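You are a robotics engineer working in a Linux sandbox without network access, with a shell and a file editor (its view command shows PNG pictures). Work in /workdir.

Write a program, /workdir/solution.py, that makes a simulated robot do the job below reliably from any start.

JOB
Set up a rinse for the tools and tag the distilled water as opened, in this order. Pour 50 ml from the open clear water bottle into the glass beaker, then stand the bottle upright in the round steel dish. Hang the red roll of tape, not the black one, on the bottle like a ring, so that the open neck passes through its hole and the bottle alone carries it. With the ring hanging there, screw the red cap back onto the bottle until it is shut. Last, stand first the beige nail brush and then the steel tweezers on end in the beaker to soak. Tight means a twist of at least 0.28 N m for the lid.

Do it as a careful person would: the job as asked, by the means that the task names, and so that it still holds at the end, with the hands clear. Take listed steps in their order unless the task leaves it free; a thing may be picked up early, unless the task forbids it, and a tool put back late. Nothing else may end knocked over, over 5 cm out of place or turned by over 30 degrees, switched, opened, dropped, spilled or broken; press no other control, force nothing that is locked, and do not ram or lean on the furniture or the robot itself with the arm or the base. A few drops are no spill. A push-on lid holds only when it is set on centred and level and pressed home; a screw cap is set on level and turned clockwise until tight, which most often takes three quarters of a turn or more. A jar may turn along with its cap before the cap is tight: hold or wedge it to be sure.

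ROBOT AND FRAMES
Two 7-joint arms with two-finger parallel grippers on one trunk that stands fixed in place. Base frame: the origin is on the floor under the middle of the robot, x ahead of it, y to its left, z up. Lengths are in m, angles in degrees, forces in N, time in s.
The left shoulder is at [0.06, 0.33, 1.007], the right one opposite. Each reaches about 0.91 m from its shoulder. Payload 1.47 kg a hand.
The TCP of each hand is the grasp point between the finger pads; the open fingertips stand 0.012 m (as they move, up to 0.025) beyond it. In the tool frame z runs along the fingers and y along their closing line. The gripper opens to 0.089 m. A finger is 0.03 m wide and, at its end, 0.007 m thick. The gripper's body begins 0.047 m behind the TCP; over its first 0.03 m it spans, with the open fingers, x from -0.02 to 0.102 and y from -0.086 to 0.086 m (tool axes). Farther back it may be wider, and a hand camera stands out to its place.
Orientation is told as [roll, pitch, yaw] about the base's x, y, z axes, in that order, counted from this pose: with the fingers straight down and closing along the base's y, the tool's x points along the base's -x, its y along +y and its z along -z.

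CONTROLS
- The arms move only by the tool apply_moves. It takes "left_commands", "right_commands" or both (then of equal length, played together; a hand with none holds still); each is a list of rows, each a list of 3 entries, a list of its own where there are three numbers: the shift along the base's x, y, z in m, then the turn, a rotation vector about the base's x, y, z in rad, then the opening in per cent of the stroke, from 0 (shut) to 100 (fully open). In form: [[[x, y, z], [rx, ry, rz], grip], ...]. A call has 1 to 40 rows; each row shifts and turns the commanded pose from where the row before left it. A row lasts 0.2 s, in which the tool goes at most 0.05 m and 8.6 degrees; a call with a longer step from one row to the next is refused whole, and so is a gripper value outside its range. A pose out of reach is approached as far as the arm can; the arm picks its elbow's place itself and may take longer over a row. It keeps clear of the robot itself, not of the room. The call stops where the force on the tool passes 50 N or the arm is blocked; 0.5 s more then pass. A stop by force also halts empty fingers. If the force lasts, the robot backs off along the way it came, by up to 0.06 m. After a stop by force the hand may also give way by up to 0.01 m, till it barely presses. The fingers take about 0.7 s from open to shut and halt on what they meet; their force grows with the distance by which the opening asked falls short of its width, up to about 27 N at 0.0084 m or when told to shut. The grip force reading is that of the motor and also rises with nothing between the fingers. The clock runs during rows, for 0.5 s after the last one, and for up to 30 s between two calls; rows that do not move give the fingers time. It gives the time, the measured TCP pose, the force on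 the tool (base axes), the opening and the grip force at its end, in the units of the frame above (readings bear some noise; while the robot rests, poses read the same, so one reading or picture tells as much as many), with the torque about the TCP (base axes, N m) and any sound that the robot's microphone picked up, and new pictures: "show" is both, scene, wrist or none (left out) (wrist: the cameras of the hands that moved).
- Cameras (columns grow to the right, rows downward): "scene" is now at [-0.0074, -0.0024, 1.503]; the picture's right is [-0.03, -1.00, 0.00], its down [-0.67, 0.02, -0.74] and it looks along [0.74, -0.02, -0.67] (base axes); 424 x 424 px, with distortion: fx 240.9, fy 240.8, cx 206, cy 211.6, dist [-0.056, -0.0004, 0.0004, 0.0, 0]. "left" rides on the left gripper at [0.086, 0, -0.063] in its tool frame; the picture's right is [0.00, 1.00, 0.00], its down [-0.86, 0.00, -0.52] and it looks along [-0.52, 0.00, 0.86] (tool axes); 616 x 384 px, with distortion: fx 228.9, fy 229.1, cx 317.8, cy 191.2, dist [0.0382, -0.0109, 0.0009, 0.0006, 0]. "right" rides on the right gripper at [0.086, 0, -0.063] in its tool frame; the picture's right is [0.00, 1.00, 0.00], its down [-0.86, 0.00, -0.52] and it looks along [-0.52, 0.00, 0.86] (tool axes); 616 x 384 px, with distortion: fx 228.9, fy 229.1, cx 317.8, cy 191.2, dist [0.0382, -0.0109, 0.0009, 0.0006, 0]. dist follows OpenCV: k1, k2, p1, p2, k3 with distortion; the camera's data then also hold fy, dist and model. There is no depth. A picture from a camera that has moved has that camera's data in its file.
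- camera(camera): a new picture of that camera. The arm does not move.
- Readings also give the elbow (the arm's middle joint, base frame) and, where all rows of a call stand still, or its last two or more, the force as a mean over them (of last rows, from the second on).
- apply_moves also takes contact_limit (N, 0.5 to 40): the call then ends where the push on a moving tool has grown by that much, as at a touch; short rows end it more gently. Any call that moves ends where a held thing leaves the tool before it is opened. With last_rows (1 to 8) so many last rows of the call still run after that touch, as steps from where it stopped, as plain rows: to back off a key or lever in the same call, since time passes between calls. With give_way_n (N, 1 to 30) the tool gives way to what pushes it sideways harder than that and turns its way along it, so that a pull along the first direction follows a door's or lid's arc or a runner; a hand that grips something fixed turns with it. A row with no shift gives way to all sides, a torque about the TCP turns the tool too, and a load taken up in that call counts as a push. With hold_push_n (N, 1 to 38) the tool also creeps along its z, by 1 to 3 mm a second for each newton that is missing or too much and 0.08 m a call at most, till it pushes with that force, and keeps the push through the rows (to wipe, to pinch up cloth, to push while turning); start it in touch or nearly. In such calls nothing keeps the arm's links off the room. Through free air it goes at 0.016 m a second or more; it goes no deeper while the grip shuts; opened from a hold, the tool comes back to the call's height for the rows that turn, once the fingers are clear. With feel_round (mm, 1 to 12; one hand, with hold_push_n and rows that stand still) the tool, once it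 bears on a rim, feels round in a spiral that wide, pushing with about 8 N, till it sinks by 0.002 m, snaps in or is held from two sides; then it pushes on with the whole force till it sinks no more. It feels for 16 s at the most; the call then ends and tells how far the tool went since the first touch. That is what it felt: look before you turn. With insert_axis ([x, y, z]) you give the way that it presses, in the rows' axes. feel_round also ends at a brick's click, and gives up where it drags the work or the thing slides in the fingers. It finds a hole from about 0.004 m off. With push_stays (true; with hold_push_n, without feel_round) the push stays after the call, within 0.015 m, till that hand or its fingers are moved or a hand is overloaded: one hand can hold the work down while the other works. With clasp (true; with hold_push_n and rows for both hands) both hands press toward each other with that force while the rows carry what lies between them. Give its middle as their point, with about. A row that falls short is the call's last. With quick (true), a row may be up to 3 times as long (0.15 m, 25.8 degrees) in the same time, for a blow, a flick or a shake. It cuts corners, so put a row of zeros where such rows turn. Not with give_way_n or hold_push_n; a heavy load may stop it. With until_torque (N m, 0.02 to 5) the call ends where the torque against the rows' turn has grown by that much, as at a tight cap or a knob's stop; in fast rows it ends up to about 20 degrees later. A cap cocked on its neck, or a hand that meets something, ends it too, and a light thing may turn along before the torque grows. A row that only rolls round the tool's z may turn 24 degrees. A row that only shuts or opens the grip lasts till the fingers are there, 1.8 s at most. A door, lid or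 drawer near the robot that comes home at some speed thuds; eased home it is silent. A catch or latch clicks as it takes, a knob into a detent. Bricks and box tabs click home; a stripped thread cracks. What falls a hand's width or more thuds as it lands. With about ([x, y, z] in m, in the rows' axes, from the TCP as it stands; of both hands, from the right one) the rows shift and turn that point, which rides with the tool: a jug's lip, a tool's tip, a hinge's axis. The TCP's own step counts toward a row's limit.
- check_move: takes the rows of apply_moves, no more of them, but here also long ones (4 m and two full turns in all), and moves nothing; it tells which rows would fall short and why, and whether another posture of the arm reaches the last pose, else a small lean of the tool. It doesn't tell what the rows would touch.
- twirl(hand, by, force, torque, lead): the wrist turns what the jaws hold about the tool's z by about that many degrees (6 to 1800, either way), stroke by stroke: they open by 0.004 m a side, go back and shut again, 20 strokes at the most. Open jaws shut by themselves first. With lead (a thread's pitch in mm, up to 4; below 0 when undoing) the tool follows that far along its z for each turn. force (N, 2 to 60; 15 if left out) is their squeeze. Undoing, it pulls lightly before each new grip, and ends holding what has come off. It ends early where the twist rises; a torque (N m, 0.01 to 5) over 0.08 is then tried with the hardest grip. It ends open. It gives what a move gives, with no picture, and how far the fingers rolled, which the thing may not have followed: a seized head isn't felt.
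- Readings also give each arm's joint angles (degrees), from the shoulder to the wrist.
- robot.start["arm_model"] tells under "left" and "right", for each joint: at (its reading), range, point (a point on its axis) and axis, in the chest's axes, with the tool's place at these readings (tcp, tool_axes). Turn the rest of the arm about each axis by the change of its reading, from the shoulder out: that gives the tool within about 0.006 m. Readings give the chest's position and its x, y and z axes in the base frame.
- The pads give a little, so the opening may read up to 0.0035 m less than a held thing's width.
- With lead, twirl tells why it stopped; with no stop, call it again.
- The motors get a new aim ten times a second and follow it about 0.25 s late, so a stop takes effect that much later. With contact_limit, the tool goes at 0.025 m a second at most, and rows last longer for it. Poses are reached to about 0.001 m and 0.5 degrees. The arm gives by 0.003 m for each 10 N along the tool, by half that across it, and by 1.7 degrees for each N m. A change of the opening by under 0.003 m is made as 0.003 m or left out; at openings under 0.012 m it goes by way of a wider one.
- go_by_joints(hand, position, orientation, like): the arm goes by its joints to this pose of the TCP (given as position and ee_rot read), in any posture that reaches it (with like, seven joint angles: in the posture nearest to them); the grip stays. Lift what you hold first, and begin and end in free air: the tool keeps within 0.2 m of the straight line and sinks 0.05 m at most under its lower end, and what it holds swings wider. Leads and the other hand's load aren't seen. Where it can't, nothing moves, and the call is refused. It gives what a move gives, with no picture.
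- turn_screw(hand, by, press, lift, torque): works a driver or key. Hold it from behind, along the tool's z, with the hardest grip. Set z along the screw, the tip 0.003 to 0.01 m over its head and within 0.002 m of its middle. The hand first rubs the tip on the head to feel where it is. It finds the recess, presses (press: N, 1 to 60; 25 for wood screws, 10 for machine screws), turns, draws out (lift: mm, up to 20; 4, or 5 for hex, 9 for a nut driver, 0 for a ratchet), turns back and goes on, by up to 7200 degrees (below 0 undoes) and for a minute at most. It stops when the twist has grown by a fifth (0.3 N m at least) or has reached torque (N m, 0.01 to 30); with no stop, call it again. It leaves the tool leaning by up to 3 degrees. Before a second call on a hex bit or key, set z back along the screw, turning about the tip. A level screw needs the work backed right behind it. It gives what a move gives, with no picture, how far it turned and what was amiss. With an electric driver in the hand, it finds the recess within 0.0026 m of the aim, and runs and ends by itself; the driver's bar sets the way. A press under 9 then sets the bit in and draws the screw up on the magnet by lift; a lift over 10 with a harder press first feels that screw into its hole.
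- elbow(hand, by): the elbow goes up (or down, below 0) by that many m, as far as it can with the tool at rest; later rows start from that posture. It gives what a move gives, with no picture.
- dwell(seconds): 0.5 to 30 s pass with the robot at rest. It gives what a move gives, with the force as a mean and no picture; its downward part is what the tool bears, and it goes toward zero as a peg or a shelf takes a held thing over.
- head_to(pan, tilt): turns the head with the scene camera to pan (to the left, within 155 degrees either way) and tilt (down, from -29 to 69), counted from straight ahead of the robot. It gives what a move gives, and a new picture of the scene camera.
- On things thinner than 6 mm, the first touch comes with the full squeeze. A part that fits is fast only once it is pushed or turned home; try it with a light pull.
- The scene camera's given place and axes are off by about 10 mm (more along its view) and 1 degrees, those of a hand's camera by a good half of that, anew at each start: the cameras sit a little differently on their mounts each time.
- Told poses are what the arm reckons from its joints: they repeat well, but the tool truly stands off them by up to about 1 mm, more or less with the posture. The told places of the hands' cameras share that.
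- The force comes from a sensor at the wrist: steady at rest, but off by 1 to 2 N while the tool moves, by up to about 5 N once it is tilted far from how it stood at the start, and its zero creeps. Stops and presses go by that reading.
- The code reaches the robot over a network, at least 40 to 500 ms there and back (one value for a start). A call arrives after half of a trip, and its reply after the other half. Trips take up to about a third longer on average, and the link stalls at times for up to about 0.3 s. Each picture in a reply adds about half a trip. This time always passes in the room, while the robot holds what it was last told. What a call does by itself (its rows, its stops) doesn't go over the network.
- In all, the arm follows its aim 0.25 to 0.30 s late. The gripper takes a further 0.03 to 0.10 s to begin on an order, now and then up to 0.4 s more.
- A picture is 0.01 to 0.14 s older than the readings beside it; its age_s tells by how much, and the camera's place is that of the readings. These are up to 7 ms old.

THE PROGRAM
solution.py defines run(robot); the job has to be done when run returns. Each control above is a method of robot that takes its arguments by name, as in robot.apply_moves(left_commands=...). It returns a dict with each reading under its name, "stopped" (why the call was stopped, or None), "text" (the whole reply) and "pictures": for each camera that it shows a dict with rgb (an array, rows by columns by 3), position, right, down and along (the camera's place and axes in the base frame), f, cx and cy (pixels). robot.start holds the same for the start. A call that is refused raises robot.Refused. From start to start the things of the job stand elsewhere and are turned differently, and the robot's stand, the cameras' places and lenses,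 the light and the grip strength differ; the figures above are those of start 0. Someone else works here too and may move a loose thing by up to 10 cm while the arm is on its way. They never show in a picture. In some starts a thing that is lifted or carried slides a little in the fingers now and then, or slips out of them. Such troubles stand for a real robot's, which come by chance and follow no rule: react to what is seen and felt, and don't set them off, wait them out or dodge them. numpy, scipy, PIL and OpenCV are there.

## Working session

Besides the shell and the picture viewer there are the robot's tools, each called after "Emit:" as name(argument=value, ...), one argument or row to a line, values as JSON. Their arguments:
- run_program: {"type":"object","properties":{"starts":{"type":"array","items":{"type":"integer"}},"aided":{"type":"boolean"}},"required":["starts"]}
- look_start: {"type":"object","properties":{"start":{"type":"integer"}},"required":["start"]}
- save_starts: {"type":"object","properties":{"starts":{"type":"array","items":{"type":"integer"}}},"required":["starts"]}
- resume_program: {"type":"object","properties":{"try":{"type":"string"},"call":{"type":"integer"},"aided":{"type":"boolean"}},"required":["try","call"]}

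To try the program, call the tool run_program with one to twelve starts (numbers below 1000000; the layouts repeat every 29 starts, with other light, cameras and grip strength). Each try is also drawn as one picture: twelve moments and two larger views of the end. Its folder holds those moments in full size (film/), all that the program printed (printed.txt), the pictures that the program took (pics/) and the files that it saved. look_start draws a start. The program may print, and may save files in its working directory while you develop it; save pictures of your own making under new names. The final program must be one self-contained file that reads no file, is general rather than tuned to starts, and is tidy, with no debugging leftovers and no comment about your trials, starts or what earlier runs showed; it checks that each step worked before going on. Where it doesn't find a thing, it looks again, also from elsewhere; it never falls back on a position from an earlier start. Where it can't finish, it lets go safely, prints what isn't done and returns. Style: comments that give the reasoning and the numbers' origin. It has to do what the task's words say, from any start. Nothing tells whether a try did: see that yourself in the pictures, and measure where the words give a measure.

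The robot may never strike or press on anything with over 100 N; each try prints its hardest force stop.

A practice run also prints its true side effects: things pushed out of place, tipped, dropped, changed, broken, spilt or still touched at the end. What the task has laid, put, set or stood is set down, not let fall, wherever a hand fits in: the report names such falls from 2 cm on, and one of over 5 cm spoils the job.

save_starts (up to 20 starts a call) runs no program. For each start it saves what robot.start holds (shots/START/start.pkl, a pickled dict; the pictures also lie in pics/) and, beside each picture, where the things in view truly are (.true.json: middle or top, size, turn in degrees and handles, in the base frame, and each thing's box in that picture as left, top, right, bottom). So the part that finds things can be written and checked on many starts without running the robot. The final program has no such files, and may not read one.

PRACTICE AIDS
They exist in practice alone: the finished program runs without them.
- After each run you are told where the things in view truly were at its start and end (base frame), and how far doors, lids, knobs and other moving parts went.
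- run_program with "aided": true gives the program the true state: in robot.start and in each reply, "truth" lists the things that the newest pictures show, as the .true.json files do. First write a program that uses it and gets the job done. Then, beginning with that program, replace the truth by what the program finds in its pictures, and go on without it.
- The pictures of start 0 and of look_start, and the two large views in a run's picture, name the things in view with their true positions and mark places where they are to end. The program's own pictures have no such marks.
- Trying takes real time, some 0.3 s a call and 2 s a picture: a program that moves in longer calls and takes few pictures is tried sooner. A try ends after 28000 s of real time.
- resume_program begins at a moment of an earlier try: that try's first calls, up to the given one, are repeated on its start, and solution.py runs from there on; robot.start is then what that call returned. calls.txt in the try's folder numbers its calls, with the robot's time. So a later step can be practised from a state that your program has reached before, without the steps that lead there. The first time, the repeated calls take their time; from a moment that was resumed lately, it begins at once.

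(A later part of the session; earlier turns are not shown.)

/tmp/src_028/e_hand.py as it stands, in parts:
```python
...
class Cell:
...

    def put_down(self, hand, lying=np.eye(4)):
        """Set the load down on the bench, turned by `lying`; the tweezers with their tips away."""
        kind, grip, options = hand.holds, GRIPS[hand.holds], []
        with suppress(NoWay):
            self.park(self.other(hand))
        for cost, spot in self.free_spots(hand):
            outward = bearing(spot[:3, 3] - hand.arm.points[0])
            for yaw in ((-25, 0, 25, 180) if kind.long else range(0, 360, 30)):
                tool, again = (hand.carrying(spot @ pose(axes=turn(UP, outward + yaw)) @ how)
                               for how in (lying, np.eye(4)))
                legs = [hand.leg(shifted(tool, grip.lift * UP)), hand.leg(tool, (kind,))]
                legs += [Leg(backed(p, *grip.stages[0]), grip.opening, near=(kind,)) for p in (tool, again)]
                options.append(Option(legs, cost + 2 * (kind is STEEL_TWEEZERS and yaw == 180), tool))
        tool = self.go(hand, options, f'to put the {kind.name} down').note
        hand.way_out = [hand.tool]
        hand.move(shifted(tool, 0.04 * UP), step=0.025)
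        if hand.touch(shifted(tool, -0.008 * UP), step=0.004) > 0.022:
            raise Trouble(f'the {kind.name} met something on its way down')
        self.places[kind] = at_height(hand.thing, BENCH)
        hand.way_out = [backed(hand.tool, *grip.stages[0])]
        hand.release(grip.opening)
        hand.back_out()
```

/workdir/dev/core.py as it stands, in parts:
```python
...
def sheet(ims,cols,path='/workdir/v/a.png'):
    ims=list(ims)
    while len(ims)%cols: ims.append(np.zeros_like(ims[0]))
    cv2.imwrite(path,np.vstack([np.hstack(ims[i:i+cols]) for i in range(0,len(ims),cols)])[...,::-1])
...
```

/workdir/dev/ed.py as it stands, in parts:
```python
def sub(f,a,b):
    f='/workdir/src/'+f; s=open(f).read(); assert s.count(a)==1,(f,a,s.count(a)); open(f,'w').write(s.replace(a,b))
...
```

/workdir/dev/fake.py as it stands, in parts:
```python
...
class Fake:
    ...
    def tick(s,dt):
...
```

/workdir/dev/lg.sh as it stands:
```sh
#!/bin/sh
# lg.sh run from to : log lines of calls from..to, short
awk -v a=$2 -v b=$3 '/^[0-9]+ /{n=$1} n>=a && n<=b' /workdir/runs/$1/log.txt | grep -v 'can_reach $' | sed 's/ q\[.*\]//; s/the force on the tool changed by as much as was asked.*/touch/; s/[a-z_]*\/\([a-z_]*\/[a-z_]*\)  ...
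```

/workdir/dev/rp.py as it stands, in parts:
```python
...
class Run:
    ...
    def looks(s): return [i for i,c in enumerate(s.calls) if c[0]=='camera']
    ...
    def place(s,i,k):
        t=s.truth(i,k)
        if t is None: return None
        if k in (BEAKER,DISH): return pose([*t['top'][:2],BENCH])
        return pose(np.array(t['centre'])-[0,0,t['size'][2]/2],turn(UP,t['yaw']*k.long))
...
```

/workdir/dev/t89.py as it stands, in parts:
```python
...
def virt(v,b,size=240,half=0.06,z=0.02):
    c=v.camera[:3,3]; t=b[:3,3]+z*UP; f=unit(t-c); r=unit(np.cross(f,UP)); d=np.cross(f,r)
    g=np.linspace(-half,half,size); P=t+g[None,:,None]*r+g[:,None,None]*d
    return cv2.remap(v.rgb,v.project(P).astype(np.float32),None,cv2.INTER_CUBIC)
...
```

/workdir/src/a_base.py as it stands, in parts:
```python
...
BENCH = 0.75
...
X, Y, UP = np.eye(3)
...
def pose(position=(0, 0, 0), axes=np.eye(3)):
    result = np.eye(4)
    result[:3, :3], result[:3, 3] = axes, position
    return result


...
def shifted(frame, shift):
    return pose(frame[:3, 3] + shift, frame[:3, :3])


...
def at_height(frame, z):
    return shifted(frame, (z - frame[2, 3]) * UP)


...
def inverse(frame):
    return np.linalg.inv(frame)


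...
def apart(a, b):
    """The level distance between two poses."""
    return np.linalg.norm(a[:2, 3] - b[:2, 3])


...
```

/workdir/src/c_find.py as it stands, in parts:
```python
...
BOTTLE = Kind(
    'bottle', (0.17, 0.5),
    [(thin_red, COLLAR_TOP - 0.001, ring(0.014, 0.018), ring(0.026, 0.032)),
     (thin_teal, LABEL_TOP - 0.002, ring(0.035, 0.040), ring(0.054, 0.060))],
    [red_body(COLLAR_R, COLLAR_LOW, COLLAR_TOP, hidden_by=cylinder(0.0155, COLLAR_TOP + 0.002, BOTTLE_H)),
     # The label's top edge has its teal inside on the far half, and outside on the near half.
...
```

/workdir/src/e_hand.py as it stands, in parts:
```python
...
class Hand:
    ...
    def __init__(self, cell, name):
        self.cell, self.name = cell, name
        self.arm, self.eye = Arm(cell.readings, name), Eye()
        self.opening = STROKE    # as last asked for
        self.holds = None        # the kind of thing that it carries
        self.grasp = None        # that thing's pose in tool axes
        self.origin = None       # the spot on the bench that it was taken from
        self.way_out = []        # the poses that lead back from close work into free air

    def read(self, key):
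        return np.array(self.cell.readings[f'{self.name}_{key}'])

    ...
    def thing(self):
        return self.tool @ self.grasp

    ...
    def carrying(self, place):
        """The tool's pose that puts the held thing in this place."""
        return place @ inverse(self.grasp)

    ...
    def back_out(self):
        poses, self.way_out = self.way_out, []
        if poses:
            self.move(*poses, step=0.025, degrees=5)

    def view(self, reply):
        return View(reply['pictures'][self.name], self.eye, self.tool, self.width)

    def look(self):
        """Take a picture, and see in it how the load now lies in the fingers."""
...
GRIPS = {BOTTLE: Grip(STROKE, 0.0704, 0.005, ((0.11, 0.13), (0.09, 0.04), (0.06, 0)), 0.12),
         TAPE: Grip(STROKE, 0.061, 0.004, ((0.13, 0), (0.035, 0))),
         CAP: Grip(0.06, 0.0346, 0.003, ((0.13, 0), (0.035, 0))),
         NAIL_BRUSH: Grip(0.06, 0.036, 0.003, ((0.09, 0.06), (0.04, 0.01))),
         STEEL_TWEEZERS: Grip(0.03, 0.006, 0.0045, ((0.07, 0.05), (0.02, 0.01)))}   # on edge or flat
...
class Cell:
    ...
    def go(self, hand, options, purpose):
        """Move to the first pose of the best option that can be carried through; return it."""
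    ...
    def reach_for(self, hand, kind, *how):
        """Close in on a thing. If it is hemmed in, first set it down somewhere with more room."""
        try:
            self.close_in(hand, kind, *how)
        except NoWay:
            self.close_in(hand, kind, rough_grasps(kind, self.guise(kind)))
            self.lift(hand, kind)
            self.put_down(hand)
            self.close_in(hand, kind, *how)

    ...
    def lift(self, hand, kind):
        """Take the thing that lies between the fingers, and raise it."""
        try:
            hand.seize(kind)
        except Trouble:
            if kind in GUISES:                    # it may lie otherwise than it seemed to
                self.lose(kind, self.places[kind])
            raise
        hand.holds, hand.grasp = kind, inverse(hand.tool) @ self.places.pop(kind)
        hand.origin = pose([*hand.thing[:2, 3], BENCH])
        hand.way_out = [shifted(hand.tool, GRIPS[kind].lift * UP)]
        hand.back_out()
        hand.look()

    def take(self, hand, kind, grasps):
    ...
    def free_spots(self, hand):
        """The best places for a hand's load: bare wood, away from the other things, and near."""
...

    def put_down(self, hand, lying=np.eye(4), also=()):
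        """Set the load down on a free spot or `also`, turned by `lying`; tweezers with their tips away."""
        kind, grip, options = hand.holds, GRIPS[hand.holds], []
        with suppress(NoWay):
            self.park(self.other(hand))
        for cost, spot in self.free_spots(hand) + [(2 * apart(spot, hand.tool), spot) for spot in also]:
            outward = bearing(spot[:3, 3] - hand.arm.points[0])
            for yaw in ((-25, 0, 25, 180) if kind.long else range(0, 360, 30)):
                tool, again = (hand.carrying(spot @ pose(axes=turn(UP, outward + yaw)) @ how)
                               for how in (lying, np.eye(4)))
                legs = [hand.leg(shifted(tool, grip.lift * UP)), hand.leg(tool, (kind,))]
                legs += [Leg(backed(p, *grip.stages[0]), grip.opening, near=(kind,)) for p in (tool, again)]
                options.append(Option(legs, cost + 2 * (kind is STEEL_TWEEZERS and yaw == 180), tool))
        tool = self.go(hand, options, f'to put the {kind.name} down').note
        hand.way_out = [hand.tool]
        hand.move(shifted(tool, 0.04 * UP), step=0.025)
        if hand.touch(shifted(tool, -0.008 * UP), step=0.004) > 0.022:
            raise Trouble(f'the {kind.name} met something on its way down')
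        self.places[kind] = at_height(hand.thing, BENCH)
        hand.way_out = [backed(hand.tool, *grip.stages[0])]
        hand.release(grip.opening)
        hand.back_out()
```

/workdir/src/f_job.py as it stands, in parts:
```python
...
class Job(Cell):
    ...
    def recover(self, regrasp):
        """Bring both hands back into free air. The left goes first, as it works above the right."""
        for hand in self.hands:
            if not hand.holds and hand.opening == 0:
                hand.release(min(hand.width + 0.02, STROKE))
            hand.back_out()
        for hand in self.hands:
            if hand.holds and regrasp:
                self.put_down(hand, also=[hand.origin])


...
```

```bash
cd /workdir; for s in 260 327 331 323; do echo == $s; grep -E '>>>|STOP|REFUSED' runs/029_start$s/log.txt | cut -c1-220 | grep -v 'touch.*STOP' ; done; W=170 dev/lg.sh 029_start260 20 42 | head -50
```

```text
== 260
27 45.0 persist/pour/go/move r (605.0,-128.3,1011.8) x^0.1 w0.0 F[-0.4,-0.3,0.4] q[24,25,-32,114,102,96,-135] STOP stopped in row 6 (right hand): the held thing left the tool; the commanded pose is now the measured one
>>> pour 50 ml into the beaker: the bottle slipped out of the fingers
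>>> pour 50 ml into the beaker: the bottle had been moved
>>> poured 51 ml
178 293.6 persist/screw_cap/tighten l (667.4,222.1,1023.3) x^90.1 w51.3 F[0.1,-0.2,-0.3] q[34,35,-39,66,21,86,15] rolled 253.0 strokes 4 STOP the twist at the wrist rose to the torque asked for
223 persist/soak_tweezers/soak/go/swing go_by_joints REFUSED it found no way there; nothing moved
224 persist/soak_tweezers/soak/go/swing go_by_joints REFUSED it found no way there; nothing moved
225 persist/soak_tweezers/soak/go/swing go_by_joints REFUSED it found no way there; nothing moved
226 persist/soak_tweezers/soak/go/swing go_by_joints REFUSED it found no way there; nothing moved
>>> stand the tweezers in the beaker: the right hand has no free way to the beaker
>>> done
== 327
>>> poured 51 ml
140 240.9 persist/screw_cap l (575.6,274.2,1025.1) x^90.1 w34.3 F[0.1,0.9,0.2] q[138,-13,-126,97,-11,76,59] STOP stopped in row 2 (left hand): it sank and bears again, or is held from two sides; the commanded pose is now
141 267.3 persist/screw_cap/tighten l (577.0,274.6,1023.4) x^90.4 w51.3 F[0.2,0.5,-0.5] q[122,-27,-101,96,-27,80,-21] rolled 264.0 strokes 4 STOP the twist at the wrist rose to the torque asked for
>>> done
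== 331
>>> poured 52 ml
151 240.5 persist/screw_cap l (669.5,275.0,1024.5) x^90.2 w34.4 F[-0.1,0.8,0.1] q[40,42,-62,66,36,91,32] STOP stopped in row 2 (left hand): it sank and bears again, or is held from two sides; the commanded pose is now th
152 267.2 persist/screw_cap/tighten l (668.9,275.9,1022.4) x^90.4 w51.4 F[0.2,0.0,-0.3] q[29,33,-37,68,19,85,11] rolled 252.0 strokes 4 STOP the twist at the wrist rose to the torque asked for
>>> stand the tweezers in the beaker: lost sight of the tweezers
>>> done
== 323
>>> poured 48 ml
152 294.6 persist/screw_cap/tighten l (577.4,285.0,1022.5) x^90.3 w51.2 F[0.0,-0.1,0.2] q[49,12,-49,98,9,75,-31] rolled 253.0 strokes 4 STOP the twist at the wrist rose to the torque asked for
>>> done
20 38.4 persist/pour/take_bottle/back_out/move r (675.6,-21.0,1010.0) x^0.2 w66.7 F[-0.3,0.1,-2.3]
21 0.0 persist/pour/lift/look right
      fit bottle 0.04 at (674.9,-19.5,991.3) lean 0.2 d(0.0,0.0,0.0)
      fit bottle 0.15 at (671.6,-15.3,987.2) lean 0.2 d(-3.2,4.1,-4.1)
      fit bottle 0.14 at (670.8,-16.0,988.0) lean 1.3 d(-3.7,5.8,-3.2)
22 39.7 pour/weight 2.35 2.19
23 40.8 pour/weight 2.39 2.20
24 41.9 pour/weight 2.25 2.16
25 43.0 pour/weight 2.33 2.18
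27 45.0 persist/go/move r (605.0,-128.3,1011.8) x^0.1 w0.0 F[-0.4,-0.3,0.4] STOP stopped in row 6 (right hand): the held thing left the tool; the commanded pose is now th
>>> pour 50 ml into the beaker: the bottle slipped out of the fingers
28 46.0 persist/release/move r (604.7,-128.3,1011.8) x^0.1 w20.0 F[-0.4,0.0,0.1]
29 47.8 persist/back_out/move r (587.8,-226.9,1042.2) x^0.1 w20.0 F[-0.5,0.3,-0.2]
31 49.9 persist/pour/take_bottle/reach_for/go/move r (532.7,-211.0,1019.8) x^0.3 w88.7 F[-0.2,0.3,0.2]
32 0.0 persist/pour/take_bottle/close_in/look right
      fit bottle 0.12 at (602.4,-126.1,871.5) lean 0.0 d(-1.8,0.5,-0.0)
      cand bottle [0.48, 0.09, 0.0]
      fit bottle 0.81 at (633.2,-63.4,871.5) lean 0.0 d(3.0,3.2,0.0)
>>> pour 50 ml into the beaker: the bottle had been moved
33 50.9 persist/back_out/move r (533.1,-211.1,1020.0) x^0.2 w88.7 F[-0.3,0.3,0.2]
35 53.2 persist/pour/take_bottle/reach_for/go/move r (633.9,-173.0,1019.6) x^0.3 w88.7 F[-0.1,0.2,0.3]
36 0.0 persist/pour/take_bottle/close_in/look right
      fit bottle 0.81 at (632.4,-64.3,871.5) lean 0.0 d(-0.8,-1.0,-0.0)
      fit bottle 0.81 at (632.4,-64.3,871.5) lean 0.0 d(-0.0,0.0,-0.0)
      fit beaker 0.97 at (564.2,-105.2,845.0) lean 0.0 d(-3.7,1.2,-0.0)
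      fit beaker 1.00 at (564.2,-105.2,845.0) lean 0.0 d(-3.7,1.2,-0.0)
      fit beaker 1.00 at (564.3,-105.1,845.0) lean 0.0 d(-3.6,1.2,-0.0)
      fit beaker 0.89 at (564.4,-105.0,845.0) lean 0.0 d(-3.4,1.3,-0.0)
      fit beaker 0.92 at (564.4,-105.1,845.0) lean 0.0 d(-3.5,1.2,-0.0)
      fit beaker 0.97 at (564.5,-105.4,845.0) lean 0.0 d(-3.3,1.0,-0.0)
      fit beaker 0.97 at (564.6,-105.3,845.0) lean 0.0 d(-3.3,1.1,-0.0)
      fit beaker 0.97 at (564.6,-105.2,845.0) lean 0.0 d(-3.3,1.2,-0.0)
      fit beaker 0.92 at (564.3,-105.2,845.0) lean 0.0 d(-3.6,1.1,-0.0)
      fit beaker 0.97 at (564.5,-104.9,845.0) lean 0.0 d(-3.4,1.4,-0.0)
      fit beaker 0.97 at (564.4,-105.1,845.0) lean 0.0 d(-3.5,1.2,-0.0)
      fit beaker 0.97 at (564.3,-105.3,845.0) lean 0.0 d(-3.6,1.1,-0.0)
      fit beaker 0.92 at (564.4,-105.3,845.0) lean 0.0 d(-3.4,1.1,-0.0)
37 55.1 persist/pour/take_bottle/close_in/move r (631.9,-154.8,929.9) x^0.3 w88.7 F[-0.1,0.2,0.5]
38 0.0 persist/pour/take_bottle/close_in/look right
      fit bottle 0.93 at (632.8,-64.4,871.5) lean 0.0 d(0.4,-0.1,0.0)
      fit bottle 0.92 at (632.8,-64.4,871.5) lean 0.0 d(0.0,-0.0,0.0)
      fit beaker 0.97 at (563.9,-105.3,845.0) lean 0.0 d(-4.0,1.0,-0.0)
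      fit beaker 0.97 at (563.8,-105.4,845.0) lean 0.0 d(-4.1,1.0,-0.0)
      fit beaker 0.97 at (564.0,-105.3,845.0) lean 0.0 d(-3.9,1.1,-0.0)
      fit beaker 0.89 at (564.3,-105.2,845.0) lean 0.0 d(-3.6,1.1,-0.0)
      fit beaker 0.97 at (563.9,-105.4,845.0) lean 0.0 d(-3.9,0.9,-0.0)
      fit beaker 0.97 at (564.1,-105.3,845.0) lean 0.0 d(-3.8,1.1,-0.0)
      fit beaker 1.00 at (564.0,-105.3,845.0) lean 0.0 d(-3.8,1.1,-0.0)
      fit beaker 0.97 at (564.0,-105.3,845.0) lean 0.0 d(-3.8,1.1,-0.0)
      fit beaker 0.97 at (564.0,-105.3,845.0) lean 0.0 d(-3.9,1.1,-0.0)
```

```bash
cd /workdir/dev; export OMP_NUM_THREADS=1 OPENBLAS_NUM_THREADS=1; cat > /tmp/e1.py <<'E'
from ed import *
sub('e_hand.py','''        self.origin = None       # the spot on the bench that it was taken from
''','')
sub('e_hand.py','''        hand.holds, hand.grasp = kind, inverse(hand.tool) @ self.places.pop(kind)
        hand.origin = pose([*hand.thing[:2, 3], BENCH])
        hand.way_out = [shifted(hand.tool, GRIPS[kind].lift * UP)]
        hand.back_out()
        hand.look()
''','''        place = self.places.pop(kind)
        hand.holds, hand.grasp = kind, inverse(hand.tool) @ place
        hand.way_out = [shifted(hand.tool, GRIPS[kind].lift * UP)]
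        hand.back_out()
        try:
            hand.look()
        except Loose:
            self.lower(hand, hand.carrying(place), place[2, 3])
            raise
''')
sub('e_hand.py','''    def put_down(self, hand, lying=np.eye(4), also=()):
        """Set the load down on a free spot or `also`, turned by `lying`; tweezers with their tips away."""
''','''    def put_down(self, hand, lying=np.eye(4)):
        """Set the load down on the bench, turned by `lying`; the tweezers with their tips away."""
''')
sub('e_hand.py','''        for cost, spot in self.free_spots(hand) + [(2 * apart(spot, hand.tool), spot) for spot in also]:
''','''        for cost, spot in self.free_spots(hand):
''')
sub('e_hand.py','''        tool = self.go(hand, options, f'to put the {kind.name} down').note
        hand.way_out = [hand.tool]
''','''        self.lower(hand, self.go(hand, options, f'to put the {kind.name} down').note)

    def lower(self, hand, tool, floor=BENCH):
        """Let the load down until it rests, which it should with the tool in this pose; let go of it."""
        kind, grip = hand.holds, GRIPS[hand.holds]
        hand.way_out = [hand.tool]
''')
sub('e_hand.py','''        self.places[kind] = at_height(hand.thing, BENCH)
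''','''        self.places[kind] = at_height(hand.thing, floor)
''')
sub('f_job.py','''self.put_down(hand, also=[hand.origin])''','''self.put_down(hand)''')
E
PYTHONPATH=. python3 /tmp/e1.py; sed -n 1,130p fake.py | cut -c1-260
```

```text
# kinematic stand-in for the robot: tests planning and flow without rendering
from core import *
import traceback
def layout(i):
    T={}
    for c in ['scene','left','right']:
        for t in json.load(open(f'/workdir/shots/{i}/pics/000_{c}.true.json'))['things']: T[t['name']]=t
    P={}
    for k,n in NAMES.items():
        t=T.get(n,T.get('lab '+n))
        if t: P[k]=pose([*t.get('centre',t.get('top'))[:2],BENCH],turn(UP,t['yaw']*k.long))
    low=min(p[0,3] for k,p in P.items()); edge=0.45 if low<0.525 else 0.5 if low<0.575 else 0.55
    if CAP not in P:
        d=P[DISH][:3,3]; x=edge+0.08; P[CAP]=pose([x,d[1]-np.sqrt(max(0.14**2-(d[0]-x)**2,0)),BENCH])
    P[BLACK_TAPE]=pose([*json.load(open('/workdir/dev/black.json')).get(str(i),[edge+.125,.9]),BENCH])
    return P,edge
class FakeView:
    def __init__(s,picture,eye,tool,width): s.eye=eye; s.tool=tool; s.camera=tool@pose([.086,0,-.063])
    def without(s,b): return s
class Fake:
    class Refused(Exception): pass
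    def __init__(s,i,moves=0,seed=0):
        s.start=st=pickle.load(open(f'/workdir/shots/{i}/start.pkl','rb')); s.P,s.edge=layout(i); s.rng=np.random.default_rng(seed*100+i)
        s.arm={h:Arm(st,h) for h in HANDS}; s.q={h:np.radians(st[h+'_joint angles']) for h in HANDS}; s.w={h:0.089 for h in HANDS}; s.held={h:None for h in HANDS}
        s.t=0; s.poured=0; pre=s.rng.choice(7,int(os.environ.get('R',0)),replace=False) if 'R' in os.environ else []
        for j in pre: s.shove(KINDS[j])
        s.notes=[]; s.movable=set(s.rng.choice(7,moves,replace=False)); s.ncalls=0; s.swings=0; s.fixed=set(); s.carry={}
    def tool(s,h): return s.arm[h].forward(s.q[h][None])[0][0]
    def reply(s,**kw):
        r=dict(t=s.t,stopped=None,text='',pictures={h:None for h in HANDS}); s.ncalls+=1
        for h in HANDS:
            T=s.tool(h); W=(2.25-s.poured*ML)*(s.held[h] is not None and s.held[h][0] is BOTTLE)
            r.update({h+'_position':T[:3,3],h+'_ee_rot':to_angles(T[:3,:3]),h+'_gripper_width':s.w[h],h+'_joint angles':np.degrees(s.q[h]),h+'_ft_force':np.array([0,0,-W+s.rng.normal()*.04]),h+'_torque':np.zeros(3),h+'_mean force':np.array([0,0,-W+s.rng.normal
        r.update(kw); return r
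    def shove(s,k,far=(.05,.1),spin=0,gap=.015,start=None):
        cols=lambda k,p:np.array([[*apply(p,x*X)[:2],r] for x,r,h in k.columns])
        for _ in range(300):
            p=shifted(s.P[k] if start is None else start,heading(s.rng.uniform(0,360))*s.rng.uniform(*far))@pose(axes=turn(UP,spin*s.rng.uniform(-180,180))); a=cols(k,p)
            if s.edge+k.radius*.6<p[0,3]<min(0.78,s.edge+0.3) and -0.52<p[1,3]<0.63 and all((np.linalg.norm(a[:,None,:2]-b[:,:2],axis=2)-a[:,2:]-b[:,2]).min()>gap for o,q in s.P.items() if o is not k for b in [cols(o,q)]): s.P[k]=p; break
    def tick(s,dt):
        s.t+=dt
        for h in HANDS:
            if s.held[h]:
                k=s.held[h][0]; s.P[k]=s.tool(h)@s.held[h][1]; b=placed(s.P[k],np.array(k.spheres))
                if k.long and apart(pose(b[:,:3].mean(0)),s.P[BEAKER])>.025: s.carry.setdefault(k.name[:2],[]).append((dt,(b[:,2]+b[:,3]).max()-BENCH,b[:,0].mean()-s.edge))
            for j in list(s.movable):
                k=KINDS[j]
                if k not in s.fixed and np.linalg.norm(s.tool(h)[:3,3]-s.P[k][:3,3])<0.27 and s.t>15:
                    s.movable.discard(j)
                    s.shove(k); s.notes.append('moved '+k.name)
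        s.poured+=max((lean(s.P[BOTTLE])-91.9)*30-s.poured,0)*(1-np.exp(-dt/5.6))
    def track(s,h,q,cmd,row):
        n=max(1,int(np.ceil(max(np.linalg.norm(row[0])/.03,np.linalg.norm(row[1])/.15)))); ok=True
        for _ in range(n):
            cmd=pose(cmd[:3,3]+np.array(row[0])/n,Rotation.from_rotvec(np.array(row[1])/n).as_matrix()@cmd[:3,:3]); qq,o=s.arm[h].solve(cmd[None],q[None],8); q=qq[0]; ok&=o[0]
        return q,cmd,ok
    def check_move(s,**kw):
        (key,rows),=kw.items(); h=key[:-9]; q=s.q[h]; cmd=s.tool(h); assert len(rows)<=40
        for row in rows:
            q,cmd,ok=s.track(h,q,cmd,row)
            if not ok: return {h+' hand would fall short':'x'}
        return {}
    def apply_moves(s,left_commands=None,right_commands=None,show=None,contact_limit=None,**kw):
        R={h:r for h,r in zip(HANDS,(left_commands,right_commands)) if r}; cmd={h:s.tool(h) for h in R}; n=len(list(R.values())[0]); assert n<=40
        for i in range(n):
            for h,rows in R.items():
                row=rows[i]; assert np.linalg.norm(row[0])<=.05 and np.linalg.norm(row[1])<=np.radians(8.6) and 0<=row[2]<=100,row
                s.q[h],cmd[h],ok=s.track(h,s.q[h],cmd[h],row); w=row[2]*STROKE/100
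                if w<s.w[h]-1e-6 and not s.held[h] and w<1e-6:
                    tip=backed(s.tool(h),-0.01)[:3,3]
                    for k,p in s.P.items():
                        if k in GRIPS and k not in s.fixed and sphere_gap(np.r_[tip,0][None],placed(p,np.array(k.spheres)))<0.015:
                            w=GRIPS[k].width
                            if not(k is BOTTLE and TAPE in s.fixed): s.held[h]=(k,inverse(s.tool(h))@p)
                            break
                    s.w[h]=w
                elif w>1e-6:
                    if s.held[h]: 
                        if s.P[s.held[h][0]][2,3]<.755 and lean(s.P[s.held[h][0]])<5: s.notes.append('laid '+s.held[h][0].name); s.P[s.held[h][0]][2,3]=BENCH
                        elif s.held[h][0] is not BOTTLE: s.fixed.add(s.held[h][0])
                        else: s.fixed|={DISH}; s.movable.discard(0)
                    s.held[h]=None; s.w[h]=w
                if s.held[h]: s.movable.discard(KINDS.index(s.held[h][0]))
            s.tick(0.2); d=(backed(s.tool('left'),-.025)[:3,3]-s.P[DISH][:3,3])
            if s.w['left']==0 and d[2]<.04 and .052<np.hypot(*d[:2])<.07: s.P[DISH]=shifted(s.P[DISH],unit(d*[1,1,0])*(np.hypot(*d[:2])-.052)); s.notes+=['laid dish']*('laid dish' not in s.notes)
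            if contact_limit and s.held[h]:
                k=s.held[h][0]; z=s.P[k][2,3]
                if z<({BOTTLE:.764,TAPE:.966,CAP:.991,NAIL_BRUSH:.81,STEEL_TWEEZERS:.814}[k] if apart(s.P[k],s.P[BEAKER if k.long else DISH])<.05 else BENCH)+.001: s.tick(.7); return s.reply(stopped='touch')
        s.tick(.7); return s.reply()
    def go_by_joints(s,hand,position,orientation,like): s.q[hand]=np.radians(like); s.tick(3); s.swings+=1; return s.reply()
    def camera(s,camera): s.tick(.3); return dict(t=s.t,pictures={h:None for h in HANDS})
    def dwell(s,seconds): s.tick(seconds+.3); return s.reply()
    def twirl(s,hand,**kw): s.tick(30); s.w[hand]=.0515; s.held[hand]=None; s.fixed.add(CAP); return s.reply(stopped='torque',**{'fingers rolled':300})
def simulate(i,moves=0,seed=0,verbose=False):
    F=Fake(i,moves,seed)
    def base(g): return [k for k in KINDS if k.name==g.name][0]
    def canon(k,p): return p if k.long or lean(p)>20 else pose(p[:3,3])
    def fit(kind,views,guess,spread,about=None,slack=0):
        kind=base(kind); p=F.P[kind]
        if np.linalg.norm(p[:3,3]-guess[:3,3])>0.014: return guess,0.
        return pose(p[:3,3],guess[:3,:3]),1.
    C.View=FakeView; C.calibrate=lambda v:1000; C.learn_wood=lambda v:None; C.bench_area=lambda v:np.array([[F.edge,-.55],[F.edge+.36,.7]])
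    C.fit=fit; C.refine=lambda k,v,g:fit(k,v,g,0); C.finds=lambda g,v,a,floor=BENCH:[(1,canon(k,F.P[k])) for k in [base(g)] if g is k and abs(F.P[k][2,3]-floor)<.02]; C.bench_map=lambda v,f,h,a:(np.ones(np.ceil((a[1]-a[0])/CELL).astype(int)[::-1],np.float32),N
    C.gauge=lambda view,beaker: None if F.poured<3 else F.poured+F.rng.normal()*.7
    out=[]; C.print=lambda *a:out.append(' '.join(map(str,a)))
    go=C.Cell.go
    def go2(self,hand,options,purpose):
        t0=time.time(); n=F.swings; t=F.t
        try: r=go(self,hand,options,purpose)
        finally:
            if verbose: print(f'  {hand.name} {purpose} cpu {time.time()-t0:.1f} t {F.t-t:.1f} swings {F.swings-n}',np.degrees(hand.posture).round(),hand.tool[:3,3])
        return r
    lift=C.Cell.lift; once=set()
    def lift2(self,hand,kind):
        lift(self,hand,kind)
        if kind not in once and kind.name[:3] in os.environ.get('P',''): once.add(kind); self.put_down(hand); raise Trouble('x')
    def lift3(self,hand,kind):
        lift2(self,hand,kind)
        if kind not in once and kind.name[:3] in os.environ.get('D',''):
            once.add(kind); F.held[hand.name]=None; F.w[hand.name]=0; F.shove(kind,(0,.16),1,0.0,at_height(pose(F.P[BEAKER if kind.long else DISH][:3,3]),BENCH)); F.P[kind]=at_height(F.P[kind],BENCH); hand.move(shifted(hand.tool,.03*UP))
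    C.Cell.lift=lift3
    C.Cell.go=go2; t0=time.time()
    try: C.run(F)
    except Exception: out.append(traceback.format_exc())
    C.Cell.go=go; C.Cell.lift=lift
    print(i,f'cpu {time.time()-t0:.0f} t {F.t:.0f} calls {F.ncalls} swings {F.swings} ml {F.poured:.0f}',*[] if os.environ.get('P') or os.environ.get('D') or os.environ.get('R') else [f'{k}: t{c[:,0].sum():.0f} risk {(c[:,0]*ramp(1.5*c[:,1]-.05-c[:,2],0,.2)).s
if __name__=='__main__':
    a=sys.argv[1:]; moves=int(os.environ.get('M',0))
    for i in (map(int,a) if a else range(29)): simulate(i,moves,int(os.environ.get('S',0)),len(a)==1)
```

```bash
cd /workdir/dev; export OMP_NUM_THREADS=1 OPENBLAS_NUM_THREADS=1; python3 - <<'E'
s=open('fake.py').read()
s=s.replace("    out=[]; C.print=","""    looks=[0]
    def fsag(view,place):
        looks[0]+=1
        if str(looks[0]) in os.environ.get('G','').split(','):
            k,g=F.held['right']; F.held['right']=(k,g@pose(-0.038*UP)); F.tick(0)
        return -(inverse(place)@F.P[BOTTLE])[2,3]
    C.sag=fsag
    out=[]; C.print=""")
open('fake.py','w').write(s)
E
cat all.sh sm.sh; G=1,5 ./all.sh 2>&1 | cut -c1-250
```

```text
export OMP_NUM_THREADS=1 OPENBLAS_NUM_THREADS=1; cd /workdir/dev
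(python3 fake.py $(seq 0 14) > /tmp/f1.txt & sleep 1; python3 fake.py $(seq 15 28) > /tmp/f2.txt; wait); cat /tmp/f1.txt /tmp/f2.txt | cut -c1-${W:-200}
# compact summary of a fake batch: counts of notes, and the first trouble of each failure
W=3000 sh all.sh > /tmp/all.txt; echo "laid: $(grep -o "'laid [a-z ]*'" /tmp/all.txt | sort | uniq -c | tr -s ' \n' ' ')  noway-but-done: $(grep "'done'\]" /tmp/all.txt | grep -c 'no free')"; grep -v "'done'\]" /tmp/all.txt | sed -E "s/ cpu.*\] \[/ /" | python3 -c "
import sys,re
for l in sys.stdin: print('   FAIL',l.split()[0],list(dict.fromkeys(re.findall(r': ([^\x27]*)',l)))[:4])"
bash: line 422: ./all.sh: Permission denied
```

```bash
cd /workdir/dev; export OMP_NUM_THREADS=1 OPENBLAS_NUM_THREADS=1; G=1,5 sh sm.sh; sed -E 's/ [a-z]{2}: t[0-9]+ risk [0-9.]+//g' /tmp/all.txt | cut -c1-260 | head -30
```

```text
laid:  59 'laid bottle' 1 'laid tweezers'   noway-but-done: 0
0 cpu 7 t 391 calls 170 swings 0 ml 48 ['laid bottle', 'laid bottle'] ['pour 50 ml into the beaker: the bottle has slid down in the fingers', 'pour 50 ml into the beaker: the bottle has slid down in the fingers', 'done']
1 cpu 8 t 431 calls 190 swings 0 ml 48 ['laid bottle', 'laid bottle', 'laid tweezers'] ['pour 50 ml into the beaker: the bottle has slid down in the fingers', 'pour 50 ml into the beaker: the bottle has slid down in the fingers', 'done']
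2 cpu 11 t 405 calls 180 swings 0 ml 48 ['laid bottle', 'laid bottle'] ['pour 50 ml into the beaker: the bottle has slid down in the fingers', 'pour 50 ml into the beaker: the bottle has slid down in the fingers', 'done']
3 cpu 7 t 393 calls 171 swings 0 ml 48 ['laid bottle', 'laid bottle'] ['pour 50 ml into the beaker: the bottle has slid down in the fingers', 'pour 50 ml into the beaker: the bottle has slid down in the fingers', 'done']
4 cpu 7 t 415 calls 188 swings 5 ml 49 ['laid bottle', 'laid bottle'] ['pour 50 ml into the beaker: the bottle has slid down in the fingers', 'pour 50 ml into the beaker: the bottle has slid down in the fingers', 'done']
5 cpu 7 t 409 calls 182 swings 1 ml 49 ['laid bottle', 'laid bottle'] ['pour 50 ml into the beaker: the bottle has slid down in the fingers', 'pour 50 ml into the beaker: the bottle has slid down in the fingers', 'done']
6 cpu 9 t 399 calls 171 swings 0 ml 48 ['laid bottle', 'laid bottle'] ['pour 50 ml into the beaker: the bottle has slid down in the fingers', 'pour 50 ml into the beaker: the bottle has slid down in the fingers', 'done']
7 cpu 12 t 393 calls 170 swings 0 ml 48 ['laid bottle', 'laid bottle'] ['pour 50 ml into the beaker: the bottle has slid down in the fingers', 'pour 50 ml into the beaker: the bottle has slid down in the fingers', 'done']
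8 cpu 11 t 389 calls 171 swings 0 ml 50 ['laid bottle', 'laid bottle'] ['pour 50 ml into the beaker: the bottle has slid down in the fingers', 'pour 50 ml into the beaker: the bottle has slid down in the fingers', 'done']
9 cpu 11 t 408 calls 180 swings 0 ml 49 ['laid bottle', 'laid bottle'] ['pour 50 ml into the beaker: the bottle has slid down in the fingers', 'pour 50 ml into the beaker: the bottle has slid down in the fingers', 'done']
10 cpu 9 t 388 calls 170 swings 0 ml 45 ['laid bottle', 'laid bottle'] ['pour 50 ml into the beaker: the bottle has slid down in the fingers', 'pour 50 ml into the beaker: the bottle has slid down in the fingers', 'done']
11 cpu 7 t 407 calls 181 swings 0 ml 50 ['laid bottle', 'laid bottle'] ['pour 50 ml into the beaker: the bottle has slid down in the fingers', 'pour 50 ml into the beaker: the bottle has slid down in the fingers', 'done']
12 cpu 7 t 397 calls 171 swings 0 ml 48 ['laid bottle', 'laid bottle'] ['pour 50 ml into the beaker: the bottle has slid down in the fingers', 'pour 50 ml into the beaker: the bottle has slid down in the fingers', 'done']
13 cpu 8 t 403 calls 181 swings 0 ml 49 ['laid bottle', 'laid bottle'] ['pour 50 ml into the beaker: the bottle has slid down in the fingers', 'pour 50 ml into the beaker: the bottle has slid down in the fingers', 'done']
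14 cpu 11 t 384 calls 170 swings 0 ml 46 ['laid bottle', 'laid bottle'] ['pour 50 ml into the beaker: the bottle has slid down in the fingers', 'pour 50 ml into the beaker: the bottle has slid down in the fingers', 'done']
15 cpu 6 t 415 calls 182 swings 1 ml 49 ['laid bottle', 'laid bottle'] ['pour 50 ml into the beaker: the bottle has slid down in the fingers', 'pour 50 ml into the beaker: the bottle has slid down in the fingers', 'done']
16 cpu 6 t 410 calls 180 swings 0 ml 49 ['laid bottle', 'laid bottle'] ['pour 50 ml into the beaker: the bottle has slid down in the fingers', 'pour 50 ml into the beaker: the bottle has slid down in the fingers', 'done']
17 cpu 6 t 396 calls 174 swings 2 ml 47 ['laid bottle', 'laid bottle'] ['pour 50 ml into the beaker: the bottle has slid down in the fingers', 'pour 50 ml into the beaker: the bottle has slid down in the fingers', 'done']
18 cpu 6 t 409 calls 181 swings 0 ml 48 ['laid bottle', 'laid bottle'] ['pour 50 ml into the beaker: the bottle has slid down in the fingers', 'pour 50 ml into the beaker: the bottle has slid down in the fingers', 'done']
19 cpu 7 t 412 calls 184 swings 2 ml 49 ['laid bottle', 'laid bottle'] ['pour 50 ml into the beaker: the bottle has slid down in the fingers', 'pour 50 ml into the beaker: the bottle has slid down in the fingers', 'done']
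20 cpu 9 t 399 calls 174 swings 1 ml 45 ['laid bottle', 'laid bottle'] ['pour 50 ml into the beaker: the bottle has slid down in the fingers', 'pour 50 ml into the beaker: the bottle has slid down in the fingers', 'done']
21 cpu 8 t 429 calls 193 swings 1 ml 49 ['laid bottle', 'laid bottle'] ['pour 50 ml into the beaker: the bottle has slid down in the fingers', 'pour 50 ml into the beaker: the bottle has slid down in the fingers', 'done']
22 cpu 9 t 412 calls 182 swings 1 ml 48 ['laid bottle', 'laid bottle'] ['pour 50 ml into the beaker: the bottle has slid down in the fingers', 'pour 50 ml into the beaker: the bottle has slid down in the fingers', 'done']
23 cpu 11 t 389 calls 172 swings 1 ml 48 ['laid bottle', 'laid bottle'] ['pour 50 ml into the beaker: the bottle has slid down in the fingers', 'pour 50 ml into the beaker: the bottle has slid down in the fingers', 'done']
24 cpu 10 t 390 calls 172 swings 1 ml 49 ['laid bottle', 'laid bottle'] ['pour 50 ml into the beaker: the bottle has slid down in the fingers', 'pour 50 ml into the beaker: the bottle has slid down in the fingers', 'done']
25 cpu 13 t 420 calls 184 swings 8 ml 47 ['laid bottle', 'laid bottle', 'laid bottle'] ['pour 50 ml into the beaker: the bottle has slid down in the fingers', 'pour 50 ml into the beaker: the bottle has slid down in the fingers', 'done']
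26 cpu 8 t 397 calls 171 swings 0 ml 48 ['laid bottle', 'laid bottle'] ['pour 50 ml into the beaker: the bottle has slid down in the fingers', 'pour 50 ml into the beaker: the bottle has slid down in the fingers', 'done']
27 cpu 7 t 393 calls 170 swings 0 ml 46 ['laid bottle', 'laid bottle'] ['pour 50 ml into the beaker: the bottle has slid down in the fingers', 'pour 50 ml into the beaker: the bottle has slid down in the fingers', 'done']
28 cpu 13 t 400 calls 177 swings 3 ml 48 ['laid bottle', 'laid bottle'] ['pour 50 ml into the beaker: the bottle has slid down in the fingers', 'pour 50 ml into the beaker: the bottle has slid down in the fingers', 'done']
```

```bash
cd /workdir/dev; export OMP_NUM_THREADS=1 OPENBLAS_NUM_THREADS=1; ls ../runs/029_start323 ../runs/029_start323/film; for s in 323 331; do grep -E '^[0-9]+ .*tweezers|>>>|fit tw|cand tw' ../runs/029_start$s/log.txt | sed -E 's/persist\///; s/ q\[.*\]//' | cut -c1-170 | tail -42 | grep -v can_reach; echo; done
```

```text
../runs/029_start323:
cal.pkl
calls.pkl
calls.txt
film
film.png
log.txt
pics
printed.txt
solution.py

../runs/029_start323/film:
00_0s.png
01_18s.png
02_46s.png
03_66s.png
04_86s.png
05_118s.png
06_142s.png
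07_183s.png
08_222s.png
09_263s.png
10_346s.png
11_397s.png
      cand tweezers [0.9, 0.57, 0.54]
>>> poured 48 ml
182 346.2 soak_tweezers/soak/take/reach_for/close_in/go/swing/move r (537.3,18.2,1118.7) x^64.7 w88.8 F[0.5,-0.5,0.6]
183 349.9 soak_tweezers/soak/take/reach_for/close_in/go/swing r (537.6,-376.8,1119.8) x^89.8 w88.8 F[0.6,-0.1,0.4]
185 352.4 soak_tweezers/soak/take/reach_for/close_in/go/move r (560.7,-379.4,895.2) x^89.9 w29.6 F[0.6,-0.3,0.6]
186 0.0 soak_tweezers/soak/take/reach_for/close_in/look right
187 354.3 soak_tweezers/soak/take/reach_for/close_in/move r (562.9,-377.9,805.3) x^90.4 w29.6 F[0.2,-0.3,0.5]
188 0.0 soak_tweezers/soak/take/reach_for/close_in/look right
189 357.0 soak_tweezers/soak/take/reach_for/close_in/touch r (562.7,-380.8,775.7) x^90.0 w29.6 F[0.3,0.0,0.3]
190 358.4 soak_tweezers/soak/take/lift/seize/move r (562.6,-380.8,775.6) x^90.0 w4.0 F[0.2,0.0,0.4]
191 359.9 soak_tweezers/soak/take/lift/back_out/move r (562.6,-380.9,831.1) x^90.0 w4.0 F[0.8,-0.3,0.1]
192 0.0 soak_tweezers/soak/take/lift/look right
194 370.5 soak_tweezers/soak/go/move r (611.4,-98.9,909.9) x^8.3 w4.0 F[0.8,-0.2,0.5]
195 372.5 soak_tweezers/soak/go/move r (568.5,-79.8,977.3) x^0.2 w4.0 F[0.7,0.0,0.9]
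196 0.0 soak_tweezers/soak/look right
197 375.3 soak_tweezers/soak/move r (615.0,65.1,977.8) x^0.1 w4.0 F[0.7,-0.1,0.7]
198 0.0 soak_tweezers/soak/look right
199 382.4 soak_tweezers/soak/touch r (614.4,66.1,870.8) x^0.5 w4.0 F[0.9,-0.3,1.5] STOP stopped in row 30 (right hand): the force on the tool changed by as much as was as
200 383.4 soak_tweezers/soak/let_go_in_beaker/move r (614.5,66.0,871.4) x^0.5 w4.0 F[0.9,-0.2,0.9]
201 384.6 soak_tweezers/soak/let_go_in_beaker/move r (614.5,66.0,871.6) x^0.5 w22.0 F[0.7,0.0,1.0]
202 385.6 soak_tweezers/soak/let_go_in_beaker/deliver/release/move r (614.5,66.0,871.6) x^0.5 w22.0 F[0.8,-0.1,1.0]
203 387.7 soak_tweezers/soak/let_go_in_beaker/deliver/back_out/move r (558.3,44.7,931.0) x^0.5 w22.0 F[0.8,-0.3,0.8]
205 391.4 soak_tweezers/watch/go/move r (622.1,68.9,951.8) x^65.0 w88.8 F[0.6,-0.6,0.6]
206 0.0 soak_tweezers/watch/look right
      cand tweezers [0.47, 0.38, 0.37]
      cand tweezers [0.6, 0.55, 0.53]
>>> done

      cand tweezers [0.78, 0.57, 0.52]
>>> poured 52 ml
182 314.4 soak_tweezers/soak/take/reach_for/close_in/go/move r (565.4,-286.6,894.7) x^90.2 w30.3 F[0.4,-0.1,0.4]
183 0.0 soak_tweezers/soak/take/reach_for/close_in/look right
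184 316.1 soak_tweezers/soak/take/reach_for/close_in/move r (563.8,-288.5,806.1) x^89.9 w30.3 F[0.0,-0.1,0.2]
185 0.0 soak_tweezers/soak/take/reach_for/close_in/look right
      cand tweezers [0.58, 0.47, 0.16]
>>> stand the tweezers in the beaker: lost sight of the tweezers
188 320.0 soak_tweezers/soak/take/reach_for/close_in/where/watch/go/move r (559.4,-220.0,996.0) x^65.2 w88.8 F[0.1,-1.5,0.3]
189 0.0 soak_tweezers/soak/take/reach_for/close_in/where/watch/look right
      cand tweezers [0.83, 0.55, 0.51]
      cand tweezers [1.16, 1.06, 1.05]
191 323.3 soak_tweezers/soak/take/reach_for/close_in/go/move r (618.7,-343.0,895.3) x^89.8 w29.6 F[0.4,-0.4,0.1]
192 0.0 soak_tweezers/soak/take/reach_for/close_in/look right
193 325.0 soak_tweezers/soak/take/reach_for/close_in/move r (619.0,-345.2,805.2) x^89.9 w29.6 F[-0.2,-0.1,0.2]
194 0.0 soak_tweezers/soak/take/reach_for/close_in/look right
195 327.2 soak_tweezers/soak/take/reach_for/close_in/touch r (619.0,-344.1,774.8) x^90.4 w29.6 F[0.2,-0.3,0.3]
196 328.4 soak_tweezers/soak/take/lift/seize/move r (619.1,-344.1,774.8) x^90.3 w4.4 F[0.0,-0.2,0.3]
197 329.8 soak_tweezers/soak/take/lift/back_out/move r (618.9,-343.7,830.6) x^90.4 w4.4 F[-0.1,0.0,-0.2]
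198 0.0 soak_tweezers/soak/take/lift/look right
200 337.5 soak_tweezers/soak/go/move r (772.1,-217.9,977.2) x^0.2 w4.1 F[2.8,-1.9,1.0]
201 0.0 soak_tweezers/soak/look right
202 340.1 soak_tweezers/soak/move r (668.4,-108.6,978.4) x^0.5 w4.1 F[2.6,-1.7,1.2]
203 0.0 soak_tweezers/soak/look right
204 346.9 soak_tweezers/soak/touch r (669.1,-108.0,867.3) x^0.0 w4.1 F[2.7,-1.5,1.8] STOP stopped in row 31 (right hand): the force on the tool changed by as much as was 
205 347.7 soak_tweezers/soak/let_go_in_beaker/move r (668.7,-108.4,868.2) x^0.0 w4.1 F[2.4,-1.7,1.0]
206 348.7 soak_tweezers/soak/let_go_in_beaker/move r (668.7,-108.3,868.3) x^0.0 w21.8 F[2.5,-1.8,1.1]
207 349.5 soak_tweezers/soak/let_go_in_beaker/deliver/release/move r (668.7,-108.3,868.3) x^0.0 w21.8 F[2.6,-1.7,1.2]
208 351.5 soak_tweezers/soak/let_go_in_beaker/deliver/back_out/move r (657.0,-167.5,928.0) x^0.0 w21.8 F[2.6,-1.9,1.0]
210 354.6 soak_tweezers/watch/go/move r (674.8,-129.4,951.6) x^65.2 w88.8 F[0.9,-0.7,-0.2]
211 0.0 soak_tweezers/watch/look right
      cand tweezers [0.39, 0.38, 0.35]
      cand tweezers [0.69, 0.51, 0.41]
>>> done
```

View /workdir/runs/029_start323/film.png

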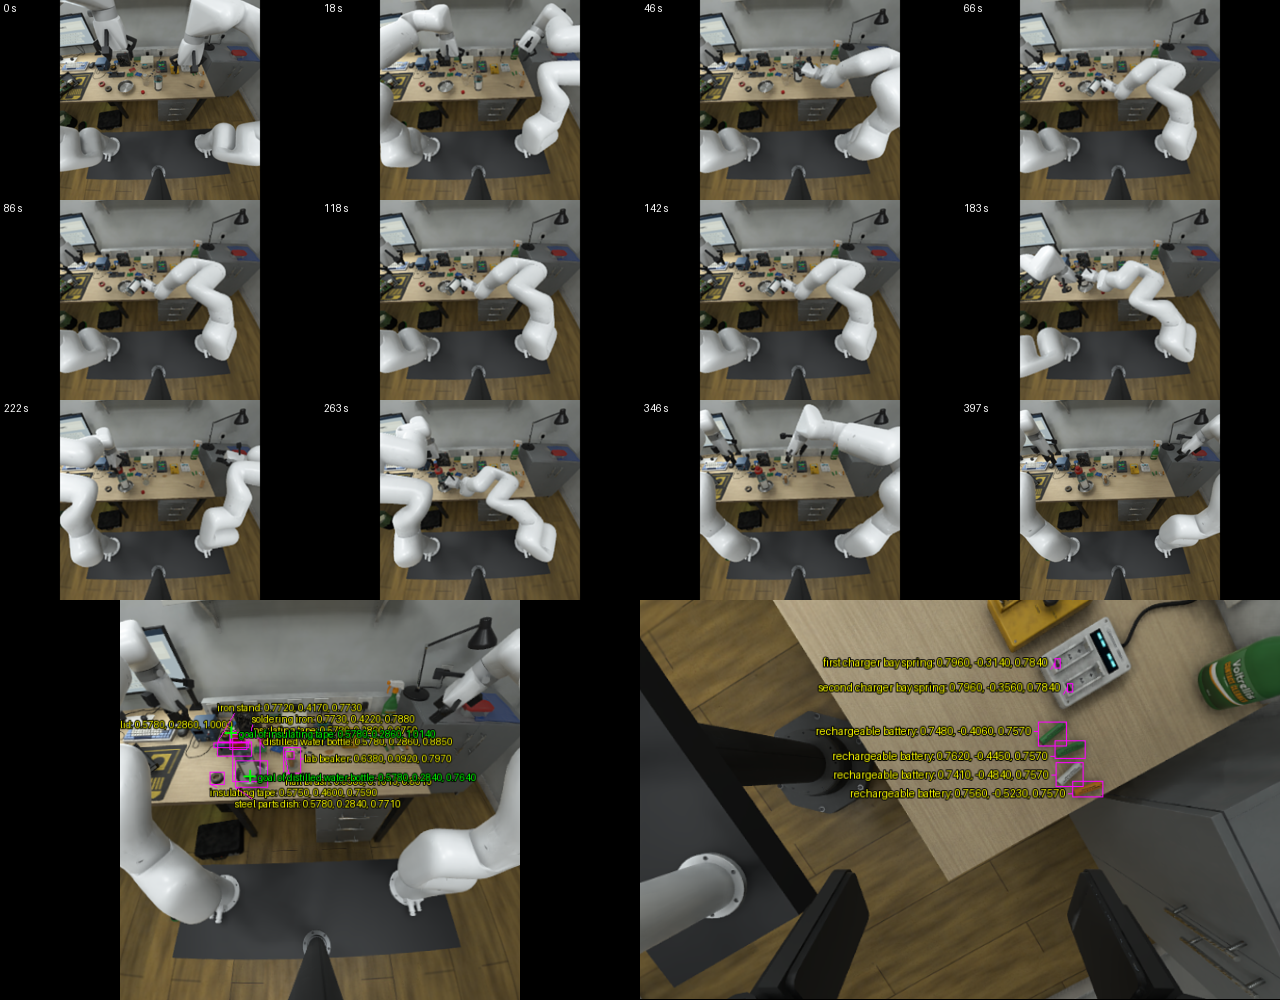

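```bash
cd /workdir/dev; export OMP_NUM_THREADS=1 OPENBLAS_NUM_THREADS=1; cat > endpics.py <<'E'
# the last picture of the beaker of each run
from t89 import *
out=[]
for d in sorted(sum((glob.glob(f'/workdir/runs/{a}*') for a in sys.argv[1:]),[])):
    log=open(d+'/log.txt').read()
    if '>>> done' not in log: continue
    R=Run(d); m=re.findall(r'fit beaker [01]\.\d\d at \((.*?),(.*?),',log)[-1]; b=pose([float(m[0])/1000,float(m[1])/1000,BENCH])
    im=virt(R.view(R.looks()[-1]),b,300,0.085,0.08); cv2.putText(im,d.split('/')[-1],(2,14),0,.5,(255,0,0)); out.append(im)
sheet(out,6 if len(out)>8 else 4)
E
python3 endpics.py 029
```

```text
(no output)
```

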